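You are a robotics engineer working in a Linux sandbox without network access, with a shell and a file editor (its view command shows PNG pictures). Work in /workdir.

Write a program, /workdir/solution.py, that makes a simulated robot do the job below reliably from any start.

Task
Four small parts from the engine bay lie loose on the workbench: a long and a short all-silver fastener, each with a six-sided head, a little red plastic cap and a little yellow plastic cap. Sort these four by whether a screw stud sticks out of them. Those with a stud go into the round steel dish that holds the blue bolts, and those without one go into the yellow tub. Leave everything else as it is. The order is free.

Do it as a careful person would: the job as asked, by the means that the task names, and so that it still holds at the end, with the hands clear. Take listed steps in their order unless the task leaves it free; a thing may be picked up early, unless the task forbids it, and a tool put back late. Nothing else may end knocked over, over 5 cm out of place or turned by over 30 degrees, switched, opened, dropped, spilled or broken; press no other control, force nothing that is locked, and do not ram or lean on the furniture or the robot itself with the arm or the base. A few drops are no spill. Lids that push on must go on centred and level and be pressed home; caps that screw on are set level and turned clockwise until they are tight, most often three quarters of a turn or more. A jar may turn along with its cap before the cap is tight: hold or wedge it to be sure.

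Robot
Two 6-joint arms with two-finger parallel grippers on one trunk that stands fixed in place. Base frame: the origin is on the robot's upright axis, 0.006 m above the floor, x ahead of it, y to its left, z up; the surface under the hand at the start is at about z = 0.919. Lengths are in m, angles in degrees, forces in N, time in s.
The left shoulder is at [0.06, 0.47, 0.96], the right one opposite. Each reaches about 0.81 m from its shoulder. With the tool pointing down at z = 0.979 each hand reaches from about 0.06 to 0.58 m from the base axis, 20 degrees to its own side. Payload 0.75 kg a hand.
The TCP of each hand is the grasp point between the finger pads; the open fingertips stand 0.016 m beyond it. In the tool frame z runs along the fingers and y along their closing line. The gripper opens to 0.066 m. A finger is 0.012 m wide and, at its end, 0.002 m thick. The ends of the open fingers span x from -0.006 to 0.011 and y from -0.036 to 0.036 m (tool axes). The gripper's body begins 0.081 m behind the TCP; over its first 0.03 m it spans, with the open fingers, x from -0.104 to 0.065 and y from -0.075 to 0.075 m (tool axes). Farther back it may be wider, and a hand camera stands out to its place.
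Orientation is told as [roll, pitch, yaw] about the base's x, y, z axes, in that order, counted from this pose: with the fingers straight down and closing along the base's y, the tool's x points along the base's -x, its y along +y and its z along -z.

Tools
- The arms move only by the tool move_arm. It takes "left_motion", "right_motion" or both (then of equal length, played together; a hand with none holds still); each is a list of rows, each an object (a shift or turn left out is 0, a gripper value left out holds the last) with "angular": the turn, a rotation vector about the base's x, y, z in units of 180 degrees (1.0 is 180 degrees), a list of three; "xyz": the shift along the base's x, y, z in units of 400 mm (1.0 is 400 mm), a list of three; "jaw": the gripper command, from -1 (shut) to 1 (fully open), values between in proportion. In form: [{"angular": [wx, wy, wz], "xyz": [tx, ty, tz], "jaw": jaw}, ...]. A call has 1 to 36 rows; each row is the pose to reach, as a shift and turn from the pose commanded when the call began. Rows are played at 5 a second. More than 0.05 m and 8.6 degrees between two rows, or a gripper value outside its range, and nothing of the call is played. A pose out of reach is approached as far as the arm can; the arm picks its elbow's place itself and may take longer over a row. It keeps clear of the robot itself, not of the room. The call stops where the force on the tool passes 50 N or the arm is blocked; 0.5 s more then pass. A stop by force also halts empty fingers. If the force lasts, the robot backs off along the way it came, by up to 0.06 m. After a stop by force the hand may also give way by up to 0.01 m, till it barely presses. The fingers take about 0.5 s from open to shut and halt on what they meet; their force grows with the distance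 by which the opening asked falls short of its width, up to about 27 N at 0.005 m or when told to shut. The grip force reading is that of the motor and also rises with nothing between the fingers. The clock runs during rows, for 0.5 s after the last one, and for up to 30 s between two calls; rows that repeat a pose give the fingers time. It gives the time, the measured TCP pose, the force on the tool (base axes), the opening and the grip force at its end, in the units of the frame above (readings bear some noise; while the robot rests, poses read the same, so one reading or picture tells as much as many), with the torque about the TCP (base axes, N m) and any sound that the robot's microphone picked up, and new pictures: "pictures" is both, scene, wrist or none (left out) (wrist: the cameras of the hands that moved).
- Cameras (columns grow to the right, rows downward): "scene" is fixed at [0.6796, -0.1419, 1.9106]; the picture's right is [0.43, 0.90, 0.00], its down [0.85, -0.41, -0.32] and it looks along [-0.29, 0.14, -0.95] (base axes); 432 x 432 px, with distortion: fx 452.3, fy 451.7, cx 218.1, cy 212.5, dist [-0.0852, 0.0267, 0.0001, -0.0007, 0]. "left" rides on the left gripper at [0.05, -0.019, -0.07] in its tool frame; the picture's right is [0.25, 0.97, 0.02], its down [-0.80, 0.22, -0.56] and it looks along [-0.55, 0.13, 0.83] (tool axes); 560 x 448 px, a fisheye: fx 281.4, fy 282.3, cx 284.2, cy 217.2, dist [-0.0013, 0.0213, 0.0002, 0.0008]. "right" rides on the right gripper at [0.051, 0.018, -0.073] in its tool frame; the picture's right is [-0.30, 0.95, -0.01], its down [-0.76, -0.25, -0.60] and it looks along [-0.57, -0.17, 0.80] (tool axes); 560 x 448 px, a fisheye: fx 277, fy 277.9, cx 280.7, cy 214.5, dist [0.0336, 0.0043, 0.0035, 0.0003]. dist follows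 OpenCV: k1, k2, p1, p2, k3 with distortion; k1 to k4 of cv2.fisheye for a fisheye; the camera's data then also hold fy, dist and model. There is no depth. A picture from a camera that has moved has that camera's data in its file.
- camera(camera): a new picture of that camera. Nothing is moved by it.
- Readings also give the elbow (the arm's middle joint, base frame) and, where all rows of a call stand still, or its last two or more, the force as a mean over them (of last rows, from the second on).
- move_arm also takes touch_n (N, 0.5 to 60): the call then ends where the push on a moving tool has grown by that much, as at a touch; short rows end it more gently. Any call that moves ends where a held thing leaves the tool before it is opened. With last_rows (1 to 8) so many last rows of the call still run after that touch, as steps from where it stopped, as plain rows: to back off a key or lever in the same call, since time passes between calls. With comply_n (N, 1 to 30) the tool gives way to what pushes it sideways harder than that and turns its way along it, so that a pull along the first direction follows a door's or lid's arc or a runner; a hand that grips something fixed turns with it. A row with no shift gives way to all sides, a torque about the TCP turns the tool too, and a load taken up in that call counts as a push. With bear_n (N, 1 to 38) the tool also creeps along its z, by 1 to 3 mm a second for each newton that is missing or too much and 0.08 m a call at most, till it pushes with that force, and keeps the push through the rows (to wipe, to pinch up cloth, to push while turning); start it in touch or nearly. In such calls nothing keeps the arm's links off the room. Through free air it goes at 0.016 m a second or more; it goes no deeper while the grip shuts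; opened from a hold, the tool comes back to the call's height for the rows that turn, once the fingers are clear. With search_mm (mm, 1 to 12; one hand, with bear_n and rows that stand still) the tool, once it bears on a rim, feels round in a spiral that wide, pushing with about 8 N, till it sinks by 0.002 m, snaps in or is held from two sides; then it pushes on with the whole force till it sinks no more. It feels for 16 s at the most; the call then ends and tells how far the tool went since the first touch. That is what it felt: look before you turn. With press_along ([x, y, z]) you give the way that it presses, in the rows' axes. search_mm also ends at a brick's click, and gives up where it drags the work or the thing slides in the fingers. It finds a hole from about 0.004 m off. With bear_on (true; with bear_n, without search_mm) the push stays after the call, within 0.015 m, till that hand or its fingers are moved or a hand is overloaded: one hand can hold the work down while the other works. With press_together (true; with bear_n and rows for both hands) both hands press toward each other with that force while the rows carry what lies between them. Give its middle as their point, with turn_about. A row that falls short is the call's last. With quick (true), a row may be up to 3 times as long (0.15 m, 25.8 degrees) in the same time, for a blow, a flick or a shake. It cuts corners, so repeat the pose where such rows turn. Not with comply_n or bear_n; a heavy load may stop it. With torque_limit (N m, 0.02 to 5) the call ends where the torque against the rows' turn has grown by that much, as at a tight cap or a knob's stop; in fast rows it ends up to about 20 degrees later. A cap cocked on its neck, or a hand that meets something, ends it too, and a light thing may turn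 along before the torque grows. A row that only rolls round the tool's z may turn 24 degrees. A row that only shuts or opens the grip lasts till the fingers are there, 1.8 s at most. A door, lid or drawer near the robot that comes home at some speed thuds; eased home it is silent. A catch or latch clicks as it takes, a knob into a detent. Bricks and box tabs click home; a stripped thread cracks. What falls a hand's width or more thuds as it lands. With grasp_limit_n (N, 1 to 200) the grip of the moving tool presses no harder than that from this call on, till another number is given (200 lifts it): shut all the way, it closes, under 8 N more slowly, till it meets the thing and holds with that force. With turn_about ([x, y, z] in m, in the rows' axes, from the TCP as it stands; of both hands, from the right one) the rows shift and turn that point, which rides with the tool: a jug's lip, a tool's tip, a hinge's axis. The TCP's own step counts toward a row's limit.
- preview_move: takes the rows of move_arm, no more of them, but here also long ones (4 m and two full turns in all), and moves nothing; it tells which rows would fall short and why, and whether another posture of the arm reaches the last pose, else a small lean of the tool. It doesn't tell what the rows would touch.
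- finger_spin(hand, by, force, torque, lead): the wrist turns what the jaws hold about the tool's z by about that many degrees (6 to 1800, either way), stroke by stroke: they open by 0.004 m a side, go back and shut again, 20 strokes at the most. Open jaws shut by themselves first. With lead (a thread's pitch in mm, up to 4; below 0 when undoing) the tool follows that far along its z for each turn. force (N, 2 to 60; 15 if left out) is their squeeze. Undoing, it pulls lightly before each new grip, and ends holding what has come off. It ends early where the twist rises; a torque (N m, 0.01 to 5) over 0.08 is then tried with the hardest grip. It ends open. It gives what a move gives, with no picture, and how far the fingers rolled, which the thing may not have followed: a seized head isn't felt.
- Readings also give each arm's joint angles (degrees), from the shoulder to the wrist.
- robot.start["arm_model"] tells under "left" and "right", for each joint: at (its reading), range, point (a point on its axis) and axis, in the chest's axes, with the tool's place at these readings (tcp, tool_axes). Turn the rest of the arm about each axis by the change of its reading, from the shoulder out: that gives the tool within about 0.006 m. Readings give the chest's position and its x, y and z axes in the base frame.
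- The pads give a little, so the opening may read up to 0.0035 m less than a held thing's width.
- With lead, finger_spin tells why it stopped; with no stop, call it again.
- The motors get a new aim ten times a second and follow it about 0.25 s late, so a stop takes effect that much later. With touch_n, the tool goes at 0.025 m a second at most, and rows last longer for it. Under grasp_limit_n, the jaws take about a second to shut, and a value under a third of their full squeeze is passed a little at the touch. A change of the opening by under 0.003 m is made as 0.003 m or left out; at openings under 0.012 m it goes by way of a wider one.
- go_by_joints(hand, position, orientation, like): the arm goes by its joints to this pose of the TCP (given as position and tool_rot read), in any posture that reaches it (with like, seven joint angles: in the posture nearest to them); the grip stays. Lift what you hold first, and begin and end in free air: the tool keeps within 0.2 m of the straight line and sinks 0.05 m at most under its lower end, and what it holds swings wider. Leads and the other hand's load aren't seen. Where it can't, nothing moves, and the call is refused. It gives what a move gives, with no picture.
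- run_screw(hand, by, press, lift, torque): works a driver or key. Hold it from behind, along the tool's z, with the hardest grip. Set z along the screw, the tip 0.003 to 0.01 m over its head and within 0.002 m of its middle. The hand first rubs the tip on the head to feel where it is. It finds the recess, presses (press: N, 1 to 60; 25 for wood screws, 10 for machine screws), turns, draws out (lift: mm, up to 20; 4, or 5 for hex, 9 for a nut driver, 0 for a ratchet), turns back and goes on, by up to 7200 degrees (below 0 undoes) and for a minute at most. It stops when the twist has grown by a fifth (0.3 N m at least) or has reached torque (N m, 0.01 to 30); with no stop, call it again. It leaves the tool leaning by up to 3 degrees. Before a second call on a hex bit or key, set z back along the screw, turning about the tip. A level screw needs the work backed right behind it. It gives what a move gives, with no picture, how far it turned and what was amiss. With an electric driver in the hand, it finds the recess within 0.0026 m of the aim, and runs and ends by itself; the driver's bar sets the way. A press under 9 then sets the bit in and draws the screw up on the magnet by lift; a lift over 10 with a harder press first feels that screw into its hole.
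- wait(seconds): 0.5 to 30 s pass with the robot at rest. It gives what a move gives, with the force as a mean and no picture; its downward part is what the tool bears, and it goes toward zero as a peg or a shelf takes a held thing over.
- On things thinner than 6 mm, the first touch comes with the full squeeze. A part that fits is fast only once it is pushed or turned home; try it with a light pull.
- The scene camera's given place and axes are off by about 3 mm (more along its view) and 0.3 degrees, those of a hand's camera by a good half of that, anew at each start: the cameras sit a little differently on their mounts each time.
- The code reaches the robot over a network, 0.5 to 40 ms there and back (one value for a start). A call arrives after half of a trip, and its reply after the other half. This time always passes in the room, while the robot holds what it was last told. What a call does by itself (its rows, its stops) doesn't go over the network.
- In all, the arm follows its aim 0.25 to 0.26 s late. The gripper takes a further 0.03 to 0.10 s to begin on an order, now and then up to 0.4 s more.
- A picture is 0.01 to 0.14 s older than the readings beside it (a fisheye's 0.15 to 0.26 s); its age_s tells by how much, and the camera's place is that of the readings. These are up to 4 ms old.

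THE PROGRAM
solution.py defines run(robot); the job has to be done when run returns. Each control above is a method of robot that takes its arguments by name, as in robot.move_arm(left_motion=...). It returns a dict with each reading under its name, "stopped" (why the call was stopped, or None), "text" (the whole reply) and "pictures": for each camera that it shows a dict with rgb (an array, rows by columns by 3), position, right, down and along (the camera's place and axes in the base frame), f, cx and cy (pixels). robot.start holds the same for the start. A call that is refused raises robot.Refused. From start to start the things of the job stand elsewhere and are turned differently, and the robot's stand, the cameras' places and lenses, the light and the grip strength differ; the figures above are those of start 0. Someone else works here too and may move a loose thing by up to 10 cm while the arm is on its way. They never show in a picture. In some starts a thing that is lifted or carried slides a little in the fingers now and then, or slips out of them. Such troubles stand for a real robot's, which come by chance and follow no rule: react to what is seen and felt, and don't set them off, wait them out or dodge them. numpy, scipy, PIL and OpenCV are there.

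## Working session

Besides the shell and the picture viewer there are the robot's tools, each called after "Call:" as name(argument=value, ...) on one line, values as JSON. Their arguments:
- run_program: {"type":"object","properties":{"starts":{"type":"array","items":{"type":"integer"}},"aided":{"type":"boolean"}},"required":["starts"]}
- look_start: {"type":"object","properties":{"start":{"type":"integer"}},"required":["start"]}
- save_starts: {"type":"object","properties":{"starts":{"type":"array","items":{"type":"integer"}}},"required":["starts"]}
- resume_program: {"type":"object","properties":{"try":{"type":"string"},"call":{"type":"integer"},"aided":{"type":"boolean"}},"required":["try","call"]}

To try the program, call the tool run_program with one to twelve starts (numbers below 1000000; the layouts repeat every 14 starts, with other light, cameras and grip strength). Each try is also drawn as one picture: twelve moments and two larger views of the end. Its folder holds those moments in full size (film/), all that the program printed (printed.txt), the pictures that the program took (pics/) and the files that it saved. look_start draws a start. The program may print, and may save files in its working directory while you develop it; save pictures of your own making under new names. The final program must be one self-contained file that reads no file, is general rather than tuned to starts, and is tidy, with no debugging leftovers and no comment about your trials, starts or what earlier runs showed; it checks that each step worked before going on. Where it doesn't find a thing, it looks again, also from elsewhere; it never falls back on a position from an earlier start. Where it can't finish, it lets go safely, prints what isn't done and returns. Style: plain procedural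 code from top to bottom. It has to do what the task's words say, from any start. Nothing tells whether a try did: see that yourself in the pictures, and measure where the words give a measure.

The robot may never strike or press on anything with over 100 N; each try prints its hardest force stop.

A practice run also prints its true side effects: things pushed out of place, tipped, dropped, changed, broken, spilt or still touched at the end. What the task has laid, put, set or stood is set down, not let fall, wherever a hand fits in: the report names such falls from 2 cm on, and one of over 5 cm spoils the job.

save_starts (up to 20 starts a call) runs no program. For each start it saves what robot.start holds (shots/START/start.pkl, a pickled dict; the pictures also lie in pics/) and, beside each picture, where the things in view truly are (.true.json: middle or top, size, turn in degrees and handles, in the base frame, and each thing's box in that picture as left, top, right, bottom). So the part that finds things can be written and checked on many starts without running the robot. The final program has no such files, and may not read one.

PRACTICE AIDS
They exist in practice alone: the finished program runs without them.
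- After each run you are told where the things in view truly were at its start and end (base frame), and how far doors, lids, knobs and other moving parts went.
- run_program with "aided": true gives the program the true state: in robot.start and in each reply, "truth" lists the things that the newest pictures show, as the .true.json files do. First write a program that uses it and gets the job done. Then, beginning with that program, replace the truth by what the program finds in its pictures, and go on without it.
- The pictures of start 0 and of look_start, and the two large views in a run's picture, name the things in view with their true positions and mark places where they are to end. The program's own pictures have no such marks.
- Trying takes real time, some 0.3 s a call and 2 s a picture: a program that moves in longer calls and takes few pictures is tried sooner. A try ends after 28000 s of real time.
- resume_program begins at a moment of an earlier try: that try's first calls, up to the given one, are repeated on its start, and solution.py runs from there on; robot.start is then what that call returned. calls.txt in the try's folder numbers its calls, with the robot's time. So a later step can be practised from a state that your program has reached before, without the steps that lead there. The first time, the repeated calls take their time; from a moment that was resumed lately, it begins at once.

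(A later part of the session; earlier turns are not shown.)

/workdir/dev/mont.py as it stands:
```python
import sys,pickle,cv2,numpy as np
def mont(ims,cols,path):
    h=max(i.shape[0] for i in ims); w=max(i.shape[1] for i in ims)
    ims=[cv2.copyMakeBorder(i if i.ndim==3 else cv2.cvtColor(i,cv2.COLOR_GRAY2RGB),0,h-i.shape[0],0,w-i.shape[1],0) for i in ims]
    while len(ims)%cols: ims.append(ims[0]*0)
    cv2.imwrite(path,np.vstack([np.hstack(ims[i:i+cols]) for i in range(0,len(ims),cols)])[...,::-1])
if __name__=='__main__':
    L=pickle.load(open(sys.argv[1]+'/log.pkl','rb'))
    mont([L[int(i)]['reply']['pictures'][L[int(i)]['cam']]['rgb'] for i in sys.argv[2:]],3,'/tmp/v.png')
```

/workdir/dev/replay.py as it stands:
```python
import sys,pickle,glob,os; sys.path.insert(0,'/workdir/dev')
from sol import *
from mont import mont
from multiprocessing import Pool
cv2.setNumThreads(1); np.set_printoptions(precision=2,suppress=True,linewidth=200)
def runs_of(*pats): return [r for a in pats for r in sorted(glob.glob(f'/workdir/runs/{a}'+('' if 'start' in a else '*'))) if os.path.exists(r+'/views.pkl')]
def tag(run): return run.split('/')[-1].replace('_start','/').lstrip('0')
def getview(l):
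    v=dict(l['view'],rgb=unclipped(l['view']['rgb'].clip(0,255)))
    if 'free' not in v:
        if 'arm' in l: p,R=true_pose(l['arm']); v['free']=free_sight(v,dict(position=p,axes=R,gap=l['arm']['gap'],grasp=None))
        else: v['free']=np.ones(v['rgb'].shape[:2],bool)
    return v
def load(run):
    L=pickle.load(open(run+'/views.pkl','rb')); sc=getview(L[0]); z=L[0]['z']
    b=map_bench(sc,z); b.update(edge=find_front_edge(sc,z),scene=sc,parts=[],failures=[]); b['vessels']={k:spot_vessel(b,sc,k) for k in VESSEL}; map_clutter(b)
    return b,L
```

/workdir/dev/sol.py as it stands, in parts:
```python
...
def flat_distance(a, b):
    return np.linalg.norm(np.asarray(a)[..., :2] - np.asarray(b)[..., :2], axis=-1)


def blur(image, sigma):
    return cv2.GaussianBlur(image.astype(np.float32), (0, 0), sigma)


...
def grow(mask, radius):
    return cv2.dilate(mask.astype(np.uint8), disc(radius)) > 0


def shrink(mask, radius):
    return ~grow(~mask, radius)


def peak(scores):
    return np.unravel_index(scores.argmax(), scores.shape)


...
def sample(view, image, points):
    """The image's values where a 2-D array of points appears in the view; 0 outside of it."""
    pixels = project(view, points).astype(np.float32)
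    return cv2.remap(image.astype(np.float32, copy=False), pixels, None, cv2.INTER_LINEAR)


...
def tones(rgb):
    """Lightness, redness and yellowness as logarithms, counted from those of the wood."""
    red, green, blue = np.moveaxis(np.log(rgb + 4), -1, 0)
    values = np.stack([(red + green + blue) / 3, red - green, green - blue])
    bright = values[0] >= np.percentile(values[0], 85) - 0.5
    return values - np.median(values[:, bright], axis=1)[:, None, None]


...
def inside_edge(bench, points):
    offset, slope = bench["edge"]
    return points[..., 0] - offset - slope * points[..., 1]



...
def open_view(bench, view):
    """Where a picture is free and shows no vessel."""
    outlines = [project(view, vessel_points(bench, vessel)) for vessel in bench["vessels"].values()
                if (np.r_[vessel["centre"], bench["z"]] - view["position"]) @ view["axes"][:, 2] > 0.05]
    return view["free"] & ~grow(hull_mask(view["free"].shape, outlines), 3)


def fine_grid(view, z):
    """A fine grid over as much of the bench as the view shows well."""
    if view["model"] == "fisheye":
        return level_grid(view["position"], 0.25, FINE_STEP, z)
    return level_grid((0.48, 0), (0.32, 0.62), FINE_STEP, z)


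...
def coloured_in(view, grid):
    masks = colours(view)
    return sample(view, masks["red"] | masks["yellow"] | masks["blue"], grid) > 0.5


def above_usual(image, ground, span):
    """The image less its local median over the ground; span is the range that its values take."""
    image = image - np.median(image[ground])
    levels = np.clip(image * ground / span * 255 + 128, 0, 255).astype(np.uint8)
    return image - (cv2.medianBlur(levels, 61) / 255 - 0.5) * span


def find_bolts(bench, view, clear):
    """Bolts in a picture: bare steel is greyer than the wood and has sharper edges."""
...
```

View /workdir/runs/017_start43/film.png

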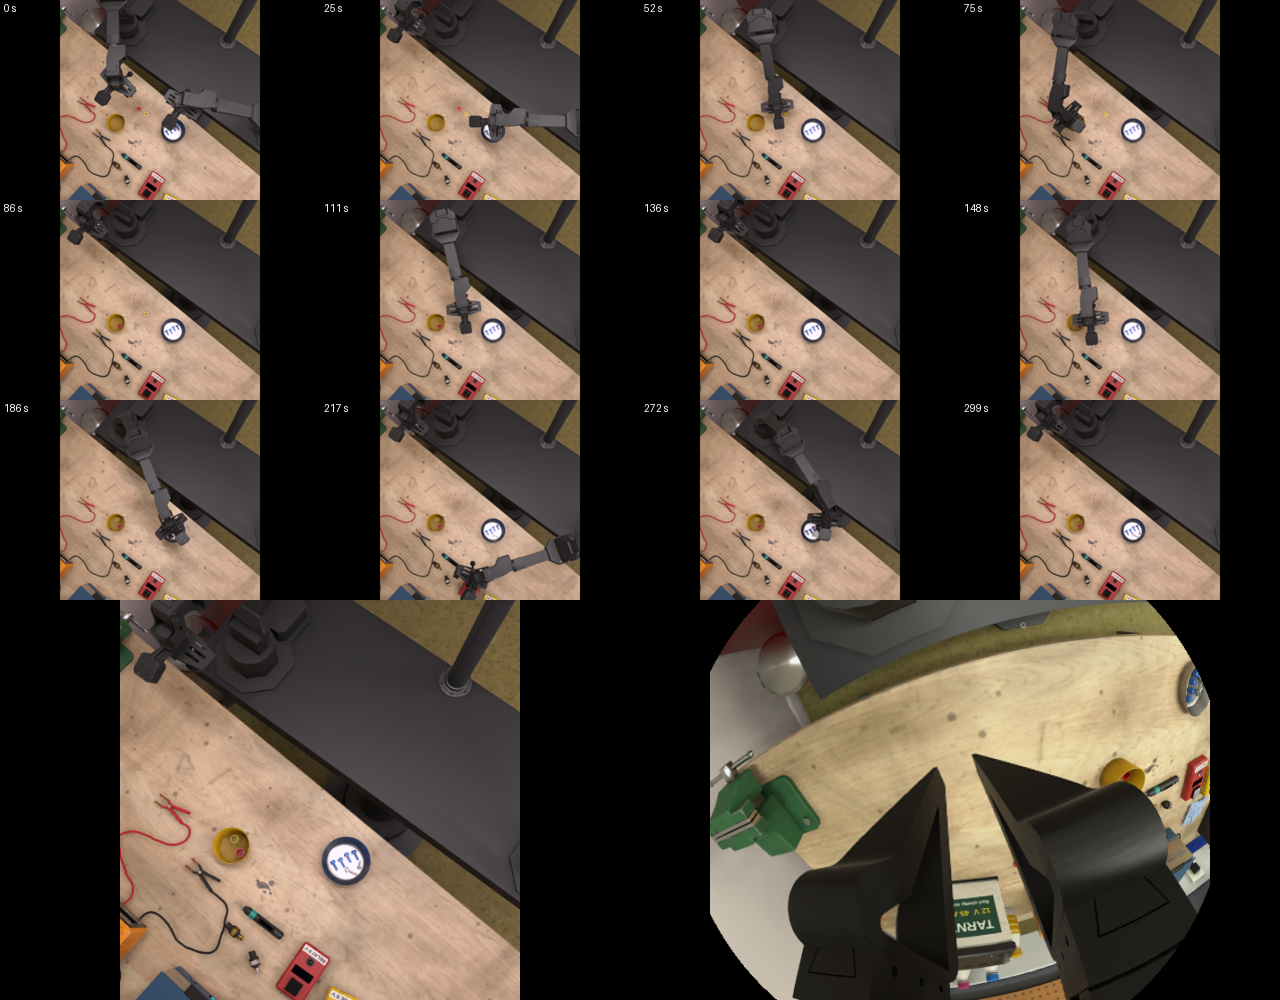

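```bash
cd /workdir && grep "TRUTH" runs/017_start43/trace.txt | grep bolt | tail -8 | cut -c1-150; echo; awk '/RELAY/{f=1} f' runs/017_start53/trace.txt | grep -v "release" | head -105 | cut -c1-190
```

```text
[ 172.1 #110]   TRUTH moved long flange bolt [0.447, -0.103, 0.818] -> [0.352, 0.05, 0.939] tilt 3
[ 175.9 #113]   TRUTH moved long flange bolt [0.352, 0.05, 0.939] -> [0.368, 0.081, 0.906] tilt 13
[ 198.0 #129]   TRUTH moved long flange bolt [0.368, 0.081, 0.906] -> [0.364, 0.08, 0.822] tilt 9
[ 267.4 #167]   TRUTH moved flange bolt [0.493, -0.042, 0.816] -> [0.339, 0.034, 0.893] tilt 3
[ 272.1 #170]   TRUTH moved flange bolt [0.339, 0.034, 0.893] -> [0.335, 0.082, 0.905] tilt 19
[ 294.1 #185]   TRUTH moved flange bolt [0.335, 0.082, 0.905] -> [0.337, 0.084, 0.82] tilt 12

[ 179.4 #130] RELAY
[ 180.9 #131]   gap asked 66.0 got 66.0
[ 181.9 #133]   TRUTH moved flange bolt [0.34, 0.008, 0.998] -> [0.333, 0.007, 0.907] tilt 46
[ 181.9 #133] look 21 right at [338.   -0.6 104.8] q 0.80 shift [-0.3 -3.   4. ] twist [-3.6  0.2  2. ] gap 0.066 {'dish': '[441.3 159.9]', 'tub': '[ 541.6 -308.3]'} 0.8s
[ 181.9 #133]   known ['bolt [482.9  -9.8] yaw 315 size 38.0 sc 0.84', 'bolt [332.   -1.6] yaw 72 size 24.0 sc 0.89']
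[ 187.2 #134]     move right [ 230.  -470.  1127.1] [0. 0. 0.] miss [ 0.7 -2.4 20.1] [-1.  -1.6 -0.8] slack 3 gap 0.066
[ 187.2 #136] scene 22 {'dish': array([441.3, 159.9]), 'tub': array([ 541.6, -308.3])}
[ 194.9 #137]     move right [ 326.2  -11.6 1022.1] [60. -6.  0.] miss [ 1.5 -0.4 18.2] [ 0.3  0.1 -0.3] slack 5 gap 0.066
[ 195.9 #139] look 23 right at [328.1 -11.7 133.3] q 0.85 shift [ 0.1 -3.4  3.9] twist [-3.3  0.2  1.4] gap 0.066 {'dish': '[441.3 159.9]', 'tub': '[ 541.6 -308.3]'} 0.8s
[ 195.9 #139]   known ['bolt [483.5 -11.2] yaw 312 size 38.0 sc 0.81', 'bolt [332.3  -1.8] yaw 75 size 24.0 sc 0.88']
[ 195.9 #139] SEARCH bolt [332.3  -1.8] yaw 75 size 24.0 sc 0.88
[ 195.9 #139]   grasp left bolt [332.3  -1.8] yaw 75 size 24.0 sc 0.88 cost 0.11 [-105.   -6.    0.] width 13.8 0.1s
[ 195.9 #139]   grasp left bolt [332.3  -1.8] yaw 75 size 24.0 sc 0.88 cost 0.11 [-105.   -6.    0.] width 13.8 0.1s
[ 195.9 #139]   grasp right bolt [400.   0.] yaw 120 size 24.0 sc 0.88 cost 0.51 [105. -18.   0.] width 13.6 0.1s
[ 195.9 #139]   grasp right bolt [332.3  -1.8] yaw 75 size 24.0 sc 0.88 cost 0.03 [75. -6. -0.] width 13.8 0.1s
[ 195.9 #139]   grasp right bolt [332.3  -1.8] yaw 75 size 24.0 sc 0.88 cost 0.03 [75. -6. -0.] width 13.8 0.1s
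[ 195.9 #139]   grasp left bolt [400.   0.] yaw 60 size 24.0 sc 0.88 cost 0.51 [-105.  -18.    0.] width 13.6 0.1s
[ 195.9 #139] WAY ('left', True)
[ 204.8 #140]     move right [ 230.  -470.  1127.1] [0. 0. 0.] miss [-2.2  0.8 20.1] [-0.2  0.3  0.3] slack 3 gap 0.066
[ 209.3 #141]     move left [ 326.5    8.2 1022.1] [-60.  -6.   0.] miss [-13.2  -0.8  11. ] [0.3 0.1 0.5] slack 12 gap 0.066
[ 210.3 #143] look 24 left at [314.3   7.8 129.4] q 0.82 shift [ 7.1 -6.7  6.3] twist [-0.6 -1.6  0. ] gap 0.066 {'dish': '[441.3 159.9]', 'tub': '[ 541.6 -308.3]'} 0.6s
[ 210.3 #143]   known ['bolt [483.5 -11.2] yaw 312 size 38.0 sc 0.81']
[ 210.3 #143] PICK False
[ 215.4 #144]     move left [ 230.   470.  1127.1] [0. 0. 0.] miss [10.6  1.  12.2] [-0.1  0.4 -0.4] slack 11 gap 0.066
[ 215.4 #146] scene 25 {'dish': array([441.3, 159.9]), 'tub': array([ 541.6, -308.3])}
[ 223.1 #147]     move right [ 455.   -42.  1022.1] [ 47. -20.   0.] miss [ 1.  -3.3 17.1] [ 0.5 -0.1  0.7] slack 6 gap 0.066
[ 224.1 #149] look 26 right at [454.7 -43.7 131.9] q 0.84 shift [-0.3 -2.   3.7] twist [-3.7  0.1  1.5] gap 0.066 {'dish': '[441.3 159.9]', 'tub': '[ 541.6 -308.3]'} 0.8s
[ 224.1 #149]   known ['bolt [483.1 -11.8] yaw 318 size 38.0 sc 0.85']
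[ 224.1 #149] SEARCH bolt [483.1 -11.8] yaw 318 size 38.0 sc 0.85
[ 224.1 #149]   grasp left bolt [483.1 -11.8] yaw 318 size 38.0 sc 0.85 cost 0.43 [-42. -30.  -0.] width 18.3 0.0s
[ 224.1 #149]   grasp left bolt [483.1 -11.8] yaw 318 size 38.0 sc 0.85 cost 0.43 [-42. -30.  -0.] width 18.3 0.0s
[ 224.1 #149]   grasp right bolt [338.   0.] yaw -60 size 38.0 sc 0.85 cost 0.24 [120. -12.   0.] width 18.3 0.1s
[ 224.1 #149]   grasp right bolt [483.1 -11.8] yaw 318 size 38.0 sc 0.85 cost 1.97 [-12. -30.   8.] width 18.5 0.1s
[ 224.1 #149]   grasp right bolt [483.1 -11.8] yaw 318 size 38.0 sc 0.85 cost 1.97 [-12. -30.   8.] width 18.5 0.1s
[ 224.1 #149]   grasp left bolt [338.   0.] yaw 26 size 38.0 sc 0.85 cost 0.49 [26.  0. -8.] width 18.1 0.1s
[ 224.1 #149] WAY ('left', True)
[ 233.2 #150]     move right [ 230.  -470.  1127.1] [0. 0. 0.] miss [ 1.4  2.3 22.5] [-0.4 -0.2 -0.8] slack 1 gap 0.066
[ 237.9 #151]     move left [ 451.    24.7 1022.1] [-49. -23.   0.] miss [-8.9 -0.6  9.9] [-0.3 -0.1  0.4] slack 13 gap 0.066
[ 238.9 #153] look 27 left at [441.   25.  126.2] q 0.80 shift [ 5.5 -6.9  7.6] twist [-0.5 -1.6  0. ] gap 0.066 {'dish': '[441.3 159.9]', 'tub': '[ 541.6 -308.3]'} 0.6s
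[ 238.9 #153]   known []
[ 238.9 #153] PICK False
[ 244.2 #154]     move left [ 230.   470.  1127.1] [0. 0. 0.] miss [ 9.4 -1.3 13. ] [-0.1  0.2 -0.6] slack 10 gap 0.066
[ 244.2 #156] scene 28 {'dish': array([441.3, 159.9]), 'tub': array([ 541.6, -308.3])}
[ 252.1 #157]     move right [ 455.   -42.  1022.1] [ 47. -20.   0.] miss [-1.  -2.2 16.9] [-0.1  0.2  0.7] slack 6 gap 0.066
[ 253.1 #159] look 29 right at [454.  -44.  132.1] q 0.84 shift [-0.3 -1.9  3.8] twist [-3.7  0.1  1.4] gap 0.066 {'dish': '[441.3 159.9]', 'tub': '[ 541.6 -308.3]'} 0.7s
[ 253.1 #159]   known ['bolt [483.5 -11.7] yaw 318 size 36.0 sc 0.80']
[ 253.1 #159] SEARCH bolt [483.5 -11.7] yaw 318 size 36.0 sc 0.80
[ 253.1 #159]   grasp left bolt [483.5 -11.7] yaw 318 size 36.0 sc 0.80 cost 0.43 [-42. -30.  -0.] width 17.3 0.0s
[ 253.1 #159]   grasp left bolt [483.5 -11.7] yaw 318 size 36.0 sc 0.80 cost 0.43 [-42. -30.  -0.] width 17.3 0.0s
[ 253.1 #159]   grasp right bolt [338.   0.] yaw -60 size 36.0 sc 0.80 cost 0.18 [120.  -6.   0.] width 17.3 0.1s
[ 253.1 #159]   grasp right bolt [483.5 -11.7] yaw 318 size 36.0 sc 0.80 cost 1.97 [-12. -30.   8.] width 17.5 0.0s
[ 253.1 #159]   grasp right bolt [483.5 -11.7] yaw 318 size 36.0 sc 0.80 cost 1.97 [-12. -30.   8.] width 17.5 0.1s
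[ 253.1 #159]   grasp left bolt [338.   0.] yaw 26 size 36.0 sc 0.80 cost 0.49 [26.  0. -8.] width 17.2 0.1s
[ 253.1 #159] WAY ('left', True)
[ 262.1 #160]     move right [ 230.  -470.  1127.1] [0. 0. 0.] miss [ 0.5  2.6 22.5] [-0.6 -0.3 -0.6] slack 0 gap 0.066
[ 266.8 #161]     move left [ 451.4   24.8 1022.1] [-49. -23.   0.] miss [-9.7  2.1  9.5] [-0.2 -0.3  0.7] slack 13 gap 0.066
[ 267.8 #163] look 30 left at [441.8  26.6 124.2] q 0.82 shift [ 5.7 -6.8  7.3] twist [-0.6 -1.6  0. ] gap 0.066 {'dish': '[441.3 159.9]', 'tub': '[ 541.6 -308.3]'} 0.7s
[ 267.8 #163]   known ['bolt [487.  -13.7] yaw 315 size 32.0 sc 0.72']
[ 267.8 #163]   grasp left bolt [487.  -13.7] yaw 315 size 32.0 sc 0.72 cost 0.43 [-45. -30.  -0.] width 15.4 0.0s
[ 269.5 #164]     move left [ 473.2    0.2 1006.2] [-45. -30.  -0.] miss [-3.4 -0.5  8.1] [ 0.3  0.6 -0.5] slack 15 gap 0.066
[ 270.2 #165]     move left [ 473.2    0.2 1006.2] [-45. -30.  -0.] miss [ 1.6 -3.1  6.3] [-0.7 -0.6 -0.1] slack 9 gap 0.066
[ 271.2 #167] look 31 left at [475.   -2.2 104.1] q 0.83 shift [ 5.5 -6.6  8.3] twist [-0.6 -1.5  0. ] gap 0.066 {'dish': '[441.3 159.9]', 'tub': '[ 541.6 -308.3]'} 0.7s
[ 271.2 #167]   known ['bolt [486.6 -13.7] yaw 315 size 32.0 sc 0.74']
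[ 271.2 #167]   grasp left bolt [486.6 -13.7] yaw 315 size 32.0 sc 0.74 cost 0.43 [-45. -30.  -0.] width 15.4 0.0s
[ 273.3 #168]   gap asked 31.4 got 31.0
[ 274.0 #169]     move left [475.4  -2.4 989.8] [-45. -30.  -0.] miss [-0.3  0.2  6.2] [-0.2 -0.1 -0. ] slack 2 gap 0.031
[ 274.7 #170]     move left [477.3  -4.3 978. ] [-45. -30.  -0.] miss [ 0.4 -0.1 -0.3] [-0.2 -0.1 -0. ] slack 3 gap 0.031
[ 275.4 #171]     move left [480.2  -7.2 959.7] [-45. -30.  -0.] miss [-1.   0.8 -3. ] [ 0.6  0.5 -0.1] slack 6 gap 0.031
[ 276.1 #172]     move left [483.4 -10.5 939.5] [-45. -30.  -0.] miss [ 1.6 -0.5  2. ] [-0.2 -0.2  0.3] slack 4 gap 0.031
[ 277.0 #173]     move left [484.6 -11.7 931.9] [-45. -30.  -0.] miss [-0.5 -0.7  0. ] [-0.4 -0.2 -0.2] slack 4 gap 0.031
[ 277.8 #174]     move left [485.4 -12.5 927.1] [-45. -30.  -0.] miss [-1.4  0.8 -1.2] [ 0.1  0.2 -0.3] slack 5 gap 0.031
[ 277.8 #174] lower miss -0.3
[ 279.1 #175]   gap asked 0 got 16.0
[ 280.6 #176]     move left [ 470.2    2.2 1012.1] [-45. -30.  -0.] miss [  3.9  -0.7 -13.6] [2.6 1.9 0.3] slack 23 gap 0.016
[ 281.3 #177]     move left [ 470.2    2.2 1012.1] [-45. -30.  -0.] miss [ 2.2 -1.3  7.1] [-0.4 -0.4 -0.1] slack 16 gap 0.016
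[ 281.3 #177] PICK True
[ 283.6 #178]     move left [ 441.3  159.9 1022.1] [-39.   0.   0.] miss [ 0.8 -1.6 17. ] [-1.  -0.8 -0.5] slack 6 gap 0.016
[ 284.6 #180]   TRUTH moved long flange bolt [0.49, -0.013, 0.908] -> [0.442, 0.163, 1.016] tilt 38
[ 284.6 #180] look 32 left at [441.2 159.2 129.3] q 0.89 shift [ 5.5 -6.9  5.4] twist [-0.5 -1.6  0.1] gap 0.016 {'dish': '[441.3 160.4]', 'tub': '[ 541.6 -308.3]'} 1.0s
[ 284.6 #180]   known ['bolt [332.4  -1.9] yaw 72 size 24.0 sc 0.70']
[ 284.6 #180]   content dish new mm2 0
[ 288.5 #181]     move left [ 409.2  184.4 1012.1] [-45. -18.   0.] miss [-0.5  0.5 21.8] [-0.2  0.1  0.1] slack 1 gap 0.016
[ 289.2 #182]     move left [ 409.2  184.4 1012.1] [-45. -18.   0.] miss [-1.2  1.5  3.7] [-0.6 -0.3  0.2] slack 0 gap 0.016
[ 290.2 #184]   TRUTH moved long flange bolt [0.442, 0.163, 1.016] -> [0.412, 0.186, 0.998] tilt 20
[ 290.2 #184] look 33 left at [408.7 185.7 110. ] q 0.82 shift [ 6.  -6.7  7.6] twist [-0.6 -1.6  0.2] gap 0.016 {'dish': '[442.8 158.9]', 'tub': '[ 541.6 -308.3]'} 0.5s
[ 290.2 #184]   known ['bolt [332.4  -1.9] yaw 72 size 24.0 sc 0.70']
[ 291.4 #185]     move left [410.7 182.9 999.1] [-45. -18.   0.] miss [-0.7  0.7 12.2] [-0.8 -1.4 -0. ] slack 0 gap 0.016
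[ 292.1 #186]     move left [410.7 182.9 993.3] [-45. -18.   0.] miss [-0.2 -0.5 -0.7] [ 0.2 -0.  -0.1] slack 1 gap 0.016
[ 292.8 #187]     move left [410.7 182.9 974.6] [-45. -18.   0.] miss [-0.9 -0.6  0.9] [-0.  -0.  -0.2] slack 0 gap 0.016
[ 293.6 #188]     move left [410.7 182.9 957.5] [-45. -18.   0.] miss [ 0.2 -0.3  0.5] [-0.  -0.  -0.2] slack 0 gap 0.016
[ 294.3 #189]     move left [410.7 182.9 945.9] [-45. -18.   0.] miss [-0.2  0.6  0. ] [-0.  -0.  -0.2] slack 0 gap 0.016
[ 295.1 #190]     move left [410.7 182.9 939.9] [-45. -18.   0.] miss [ 1.4  0.3 -1.6] [-0.  -0.   0.3] slack 2 gap 0.016
[ 295.1 #190] lower miss 0.4
[ 296.2 #191]   gap asked 25.0 got 25.0
[ 297.3 #192]   gap asked 21.5 got 22.0
[ 298.6 #193]     move left [ 411.5  184.  1012.1] [-45. -18.   0.] miss [ 0.3 -1.2  2.6] [ 1.3  1.9 -0.1] slack 20 gap 0.022
[ 298.6 #193] PUT
[ 300.8 #194]   gap asked 66.0 got 66.0
[ 302.1 #195]     move left [ 442.8  158.9 1022.1] [-39.   0.   0.] miss [-0.9  2.2 17.2] [-1.3 -1.6 -0.2] slack 6 gap 0.066
[ 303.1 #197]   TRUTH moved long flange bolt [0.412, 0.186, 0.998] -> [0.417, 0.183, 0.913] tilt 9
[ 303.1 #197] look 34 left at [442.2 160.9 130. ] q 0.86 shift [ 5.5 -6.6  5.3] twist [-0.6 -1.5  0.1] gap 0.066 {'dish': '[440.8 160.4]', 'tub': '[ 541.6 -308.3]'} 1.0s
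[ 303.1 #197]   known ['bolt [332.4  -1.9] yaw 72 size 24.0 sc 0.70']
[ 303.1 #197]   content dish new mm2 317
[ 307.8 #198]     move left [ 230.   470.  1127.1] [0. 0. 0.] miss [ 9.8 -1.5 21.5] [ 0.2 -0.3  0.3] slack 1 gap 0.066
[ 307.8 #200] scene 35 {'dish': array([440.8, 160.4]), 'tub': array([ 541.6, -308.3])}
```

```bash
cd /workdir && cat dev/show.py dev/t_parts.py dev/t_st.py; python3 dev/show.py 017_start53:23 24 26 27
```

```text
import sys,pickle,cv2,numpy as np; sys.path.insert(0,'/workdir/dev')
from mont import mont
ims=[]
for a in sys.argv[1:]:
    if ':' in a: run,a=a.split(':'); L=pickle.load(open(f'/workdir/runs/{run}/views.pkl','rb'))
    im=np.ascontiguousarray(L[int(a)]['view']['rgb'].clip(0,255).astype(np.uint8)); cv2.putText(im,f'{run} {a}',(5,440 if len(im)>440 else 20),0,0.6,(255,0,255),2); ims.append(cv2.resize(im,None,fx=0.8,fy=0.8,interpolation=cv2.INTER_AREA))
mont(ims,3,'/tmp/v.png')
from replay import *
KIND={'long flange bolt':'bolt','flange bolt':'bolt','red blanking cap':'cap','yellow blanking cap':'cap'}
VN={'dish':'steel bolt dish','tub':'yellow bolt tub'}
def one(run):
    b,L=load(run); T=L[0]['truth']; out=[]; ves=[]; H=T['steel bolt dish']['foot_top_z'][0]
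    for k in VN: b['vessels'][k].update({x:L[3]['vessels'][k][x] for x in('centre','radius','height')})
    offs={k:b['vessels'][k]['centre']-L[3]['truth'][VN[k]]['centre'][:2] for k in VN}; off=(offs['dish']+offs['tub'])/2
    for i,l in enumerate(L):
        TT=l['truth']; scene='arm' not in l
        if (scene and i) or TT[VN['tub']].get('tilt',0)>10 or TT[VN['tub']]['centre'][2]>H+0.04: continue
        if i and 'arm' in L[i-1] and np.allclose(L[i-1]['arm']['position'],l['arm']['position'],atol=0.002): continue
        v=getview(l)
        for k in VN: b['vessels'][k]['centre']=TT[VN[k]]['centre'][:2]+offs[k]
        if not scene and l['arm']['gap']<0.06: continue
        clear=open_view(b,v); F=find_caps(b,v,clear)+find_bolts(b,v,clear)
        for p in F: p['f']=p.get('f',[])+[b['doubt'][cells_of(b,p['centre'])]]; p['score']-=p['f'][-1]
        P=None if scene else true_pose(l['arm'])
        def aimed(c):
            if scene: return True
            r=(np.r_[c,b['z']]-P[0])@P[1]; return abs(r[1])<0.03 and -0.03<r[0]<0.05
        def rec(p,**k): out.append(dict(p,scene=scene,tag=tag(run)+f'/{i}',crop=sample(v,v['rgb'],level_grid(p['centre'],0.04,0.0007,b['z']+0.005)).clip(0,255).astype(np.uint8),**k))
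        for n,kind in KIND.items():
            t=TT[n]; c=t['centre'][:2]+off; a=np.radians(t['yaw'])
            if kind=='bolt': c=c-0.23*t['size'][0]*np.array([np.cos(a),np.sin(a)])
            if t['centre'][2]>H+0.02 or any(flat_distance(c,x['centre'])<x['radius'] for x in b['vessels'].values()): continue
            near=[p for p in F if p['kind']==kind and flat_distance(p['centre'],c)<0.03]; F=[p for p in F if not any(p is q for q in near)]
            p=best_of(near)
            if p is None:
                if aimed(c): rec(dict(kind=kind,centre=c,score=0),cls='miss',aim=True)
                continue
            dy=(np.degrees(p['yaw'])-t['yaw']+180)%360-180 if kind=='bolt' else 0
            rec(p,cls='good' if scene or flat_distance(p['centre'],c)<0.008 and abs(dy)<15 else 'bad',aim=aimed(c),dy=dy,ds=1000*(p.get('length',2*p.get('radius',0))-t['size'][0]))
        for p in F: rec(p,cls='false',aim=aimed(p['centre']))
    return out
if __name__=='__main__':
    kind=sys.argv[1]; runs=runs_of(*sys.argv[2:])
    if runs: D=sum(Pool(2).map(one,runs,1),[]); pickle.dump(D,open('/tmp/D.pkl','wb'))
    D=[d for d in pickle.load(open('/tmp/D.pkl','rb')) if d['kind']==kind]
    def show(ds):
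        r=[]
        for d in ds:
            im=d['crop'].copy(); cv2.putText(im,f"{d['tag']} {d['score']:.2f}{'*' if d['aim'] else ''}",(1,10),0,0.38,(255,0,255),1); cv2.putText(im,' '.join(f"{x:.2f}" for x in d.get('f',[])),(1,110),0,0.33,(0,0,255),1); r.append(im)
        return r+[np.zeros((115,115,3),np.uint8)]*(-len(r)%11)
    for c in('good','miss','false'): print('scene',c,np.round(sorted(d['score'] for d in D if d['scene'] and d['cls']==c and (c!='false' or d['score']>0.55)),2))
    D=[d for d in D if not d['scene']]
    S=lambda c,s=-1:sorted([d for d in D if d['cls']==c],key=lambda d:s*d['score'])
    print({c:len(S(c)) for c in('good','bad','miss','false')}); g=[d for d in S('good',1) if d['aim']]
    print('aimed',len(g),'yaw sd %.1f size %.1f+-%.1f'%(np.std([d['dy'] for d in g]),np.mean([d['ds'] for d in g]),np.std([d['ds'] for d in g])),'min score',np.round(sorted(d['score'] for d in g)[:10],2))
    mont(show(S('false')[:22])+show(g[:11])+show(S('bad')[:5]+S('miss')[:6]),11,f'/tmp/{kind}.png')
from replay import *
def one(run):
    L=pickle.load(open(run+'/views.pkl','rb')); o=[]
    for i,l in enumerate(L):
        if 'arm' in l:
            a=l['arm']; s=lambda p,R:np.linalg.norm(wrist_of(a['hand'],p,R)[0])/ARM_LENGTH
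            o.append((round(s(a['position'],a['axes']),3),round(s(*true_pose(a)),3),round(1000*a['slack']),tag(run)+f'/{i}',l['by'].split('/')[1]))
    return o
D=sorted(sum(Pool(2).map(one,runs_of(*sys.argv[1:])),[]),reverse=True)
for d in D[:8]+[d for d in D if d[3] in('15/6/21','15/6/22','15/6/24')]: print(*d)
e=np.array([d[0]-d[1] for d in D]); print(len(D),np.percentile(e,[0,1,10,50,90,99,100]).round(3).tolist())
```

View /tmp/v.png

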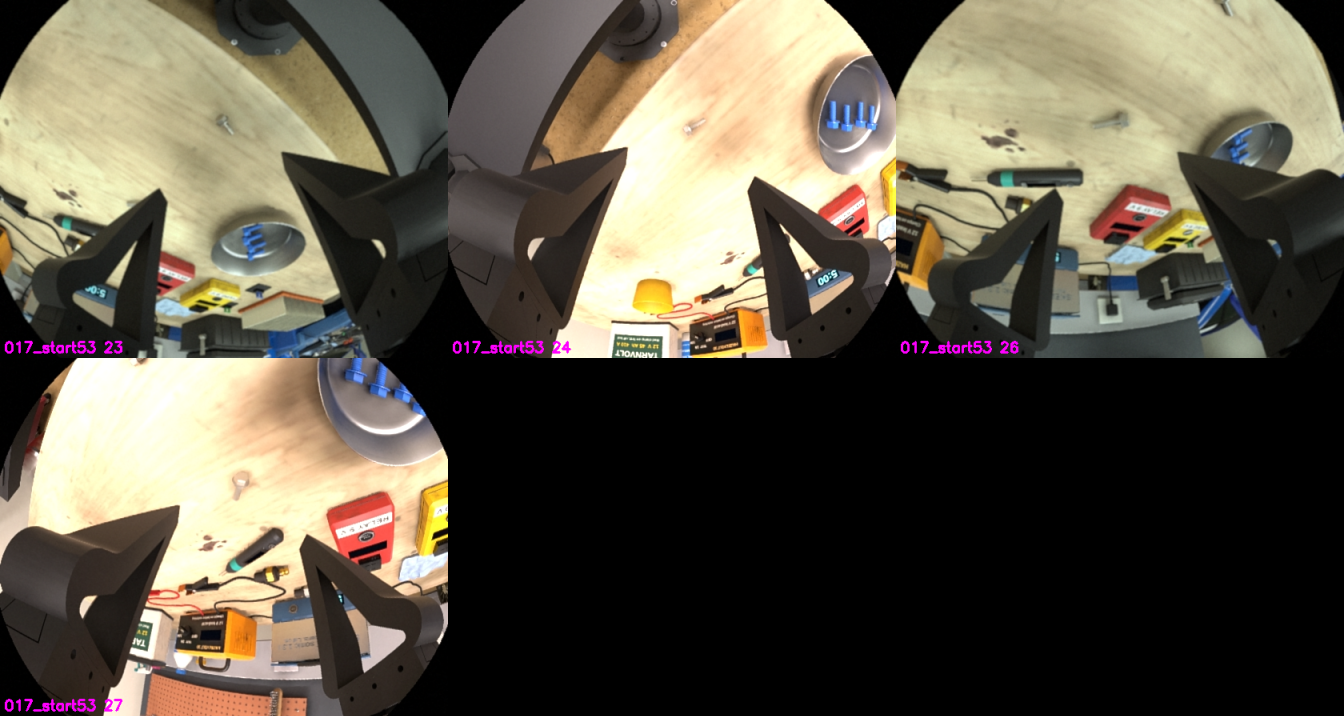

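```bash
cd /workdir/dev && cat replay.py mont.py; ls ../runs/017_start53/pics | sed -n '40,80p' | tr '\n' ' '; ls ../runs | tr '\n' ' '; du -sh ../runs
```

```text
import sys,pickle,glob,os; sys.path.insert(0,'/workdir/dev')
from sol import *
from mont import mont
from multiprocessing import Pool
cv2.setNumThreads(1); np.set_printoptions(precision=2,suppress=True,linewidth=200)
def runs_of(*pats): return [r for a in pats for r in sorted(glob.glob(f'/workdir/runs/{a}'+('' if 'start' in a else '*'))) if os.path.exists(r+'/views.pkl')]
def tag(run): return run.split('/')[-1].replace('_start','/').lstrip('0')
def getview(l):
    v=dict(l['view'],rgb=unclipped(l['view']['rgb'].clip(0,255)))
    if 'free' not in v:
        if 'arm' in l: p,R=true_pose(l['arm']); v['free']=free_sight(v,dict(position=p,axes=R,gap=l['arm']['gap'],grasp=None))
        else: v['free']=np.ones(v['rgb'].shape[:2],bool)
    return v
def load(run):
    L=pickle.load(open(run+'/views.pkl','rb')); sc=getview(L[0]); z=L[0]['z']
    b=map_bench(sc,z); b.update(edge=find_front_edge(sc,z),scene=sc,parts=[],failures=[]); b['vessels']={k:spot_vessel(b,sc,k) for k in VESSEL}; map_clutter(b)
    return b,L
import sys,pickle,cv2,numpy as np
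def mont(ims,cols,path):
    h=max(i.shape[0] for i in ims); w=max(i.shape[1] for i in ims)
    ims=[cv2.copyMakeBorder(i if i.ndim==3 else cv2.cvtColor(i,cv2.COLOR_GRAY2RGB),0,h-i.shape[0],0,w-i.shape[1],0) for i in ims]
    while len(ims)%cols: ims.append(ims[0]*0)
    cv2.imwrite(path,np.vstack([np.hstack(ims[i:i+cols]) for i in range(0,len(ims),cols)])[...,::-1])
if __name__=='__main__':
    L=pickle.load(open(sys.argv[1]+'/log.pkl','rb'))
    mont([L[int(i)]['reply']['pictures'][L[int(i)]['cam']]['rgb'] for i in sys.argv[2:]],3,'/tmp/v.png')
108_right.png 111_scene.json 111_scene.png 112_scene.json 112_scene.png 113_scene.json 113_scene.png 114_scene.json 114_scene.png 118_right.json 118_right.png 120_right.json 120_right.png 126_right.json 126_right.png 143_right.json 143_right.png 157_right.json 157_right.png 160_scene.json 160_scene.png 161_scene.json 161_scene.png 164_right.json 164_right.png 169_left.json 169_left.png 171_scene.json 171_scene.png 172_scene.json 172_scene.png 175_right.json 175_right.png 180_left.json 180_left.png 182_scene.json 182_scene.png 183_scene.json 183_scene.png 186_right.json 186_right.png 002_start0 003_start0 003_start14 004_start1 004_start13 004_start14 004_start2 004_start4 004_start6 004_start7 004_start8 005_start0 006_start1 006_start2 006_start3 006_start4 006_start5 006_start7 006_start8 007_start0 007_start5 008_start2 008_start4 008_start5 008_start9 009_start10 009_start11 009_start12 009_start13 009_start18 009_start19 009_start6 010_start28 010_start29 010_start30 010_start31 010_start32 010_start33 010_start34 010_start35 010_start36 010_start37 011_start31 011_start36 011_start38 011_start39 011_start40 011_start41 012_start22 012_start29 012_start33 012_start34 012_start35 012_start36 012_start47 012_start50 012_start64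 012_start8 013_start22 013_start33 013_start36 014_start37 014_start9 015_start39 015_start6 016_start58 016_start59 016_start60 016_start61 016_start62 016_start78 017_start42 017_start43 017_start49 017_start51 017_start52 017_start53 017_start54 017_start55 017_start88 017_start89 017_start90 017_start92 5.1G	../runs
```

```bash
cd /workdir/dev && cat > t_cue.py <<'E'
from replay import *
def cues(bench,view,clear,c):
    grid = fine_grid(view, bench["z"] + 0.005)
    rgb = sample(view, view["rgb"], grid)
    coloured = coloured_in(view, grid)
    hidden = sample(view, clear, grid) < 0.5
    plain = ~grow(hidden | coloured, 2)
    ground = plain & (inside_edge(bench, grid) > 0)
    light = tones(rgb)[0]
    dark=above_usual(light, ground, 3.0)
    plain &= ~grow(shrink(dark < -0.55, 3), 5)
    tint = above_usual(tones(blur(rgb, 0.8))[1:].sum(0), ground, 1.0)
    grey = np.clip((-tint - 0.01) / 0.1, 0, 1) * (ground & plain)
    detail = abs(blur(light, 0.6) - blur(light, 1.3))
    detail = blur(np.clip(detail / (np.median(detail[ground]) + 0.001) / 4 - 0.4, 0, 1), 1) * plain
    steel = grow(shrink(grow((grey > 0.45) & (blur(detail, 3) > 0.1), 2), 4), 2)
    i,j=peak(-flat_distance(grid,c)); w=np.s_[i-50:i+50,j-50:j+50]
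    print(np.median(rgb[w].reshape(-1,3),0), np.median(rgb[i-6:i+6,j-6:j+6].reshape(-1,3),0), np.percentile(tint[i-6:i+6,j-6:j+6],[10,50,90]), np.percentile(tint[w],[10,50,90]))
    u=lambda a:cv2.resize(np.clip(a[w],0,255).astype(np.uint8),None,fx=2,fy=2,interpolation=cv2.INTER_NEAREST)
    return [u(rgb),u((rgb>250)*255),u(128-tint*800),u(grey*255),u(detail*255),u(steel*255)]
ims=[]
for a in sys.argv[1:]:
    run,i,x,y=a.split(':'); b,L=load('/workdir/runs/'+run); l=L[int(i)]; b['vessels']=l['vessels']; v=getview(l); clear=open_view(b,v)
    ims+=cues(b,v,clear,(float(x),float(y))); print([(p['centre'],round(p['score'],2)) for p in find_bolts(b,v,clear)])
mont(ims,6,'/tmp/v.png')
E
python3 t_cue.py 017_start53:24:0.332:-0.002 017_start53:27:0.483:-0.012 017_start53:30:0.483:-0.012 017_start53:26:0.483:-0.012
```

```text
[277.21 240.93 191.42] [221.42 188.2  160.21] [-0.09 -0.04  0.06] [-0.01  0.    0.03]
[]
[259.13 249.47 198.06] [246.4  211.77 180.35] [-0.02  0.02  0.11] [-0.02  0.    0.07]
[]
[257.56 222.35 175.88] [221.3  188.18 157.55] [-0.12 -0.04  0.02] [-0.03  0.    0.03]
[(array([ 0.49, -0.01]), np.float32(0.77))]
[187.85 181.05 141.18] [127.61 124.77 100.94] [-0.12 -0.04  0.08] [-0.03 -0.    0.02]
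[(array([ 0.48, -0.01]), np.float32(0.85))]
```

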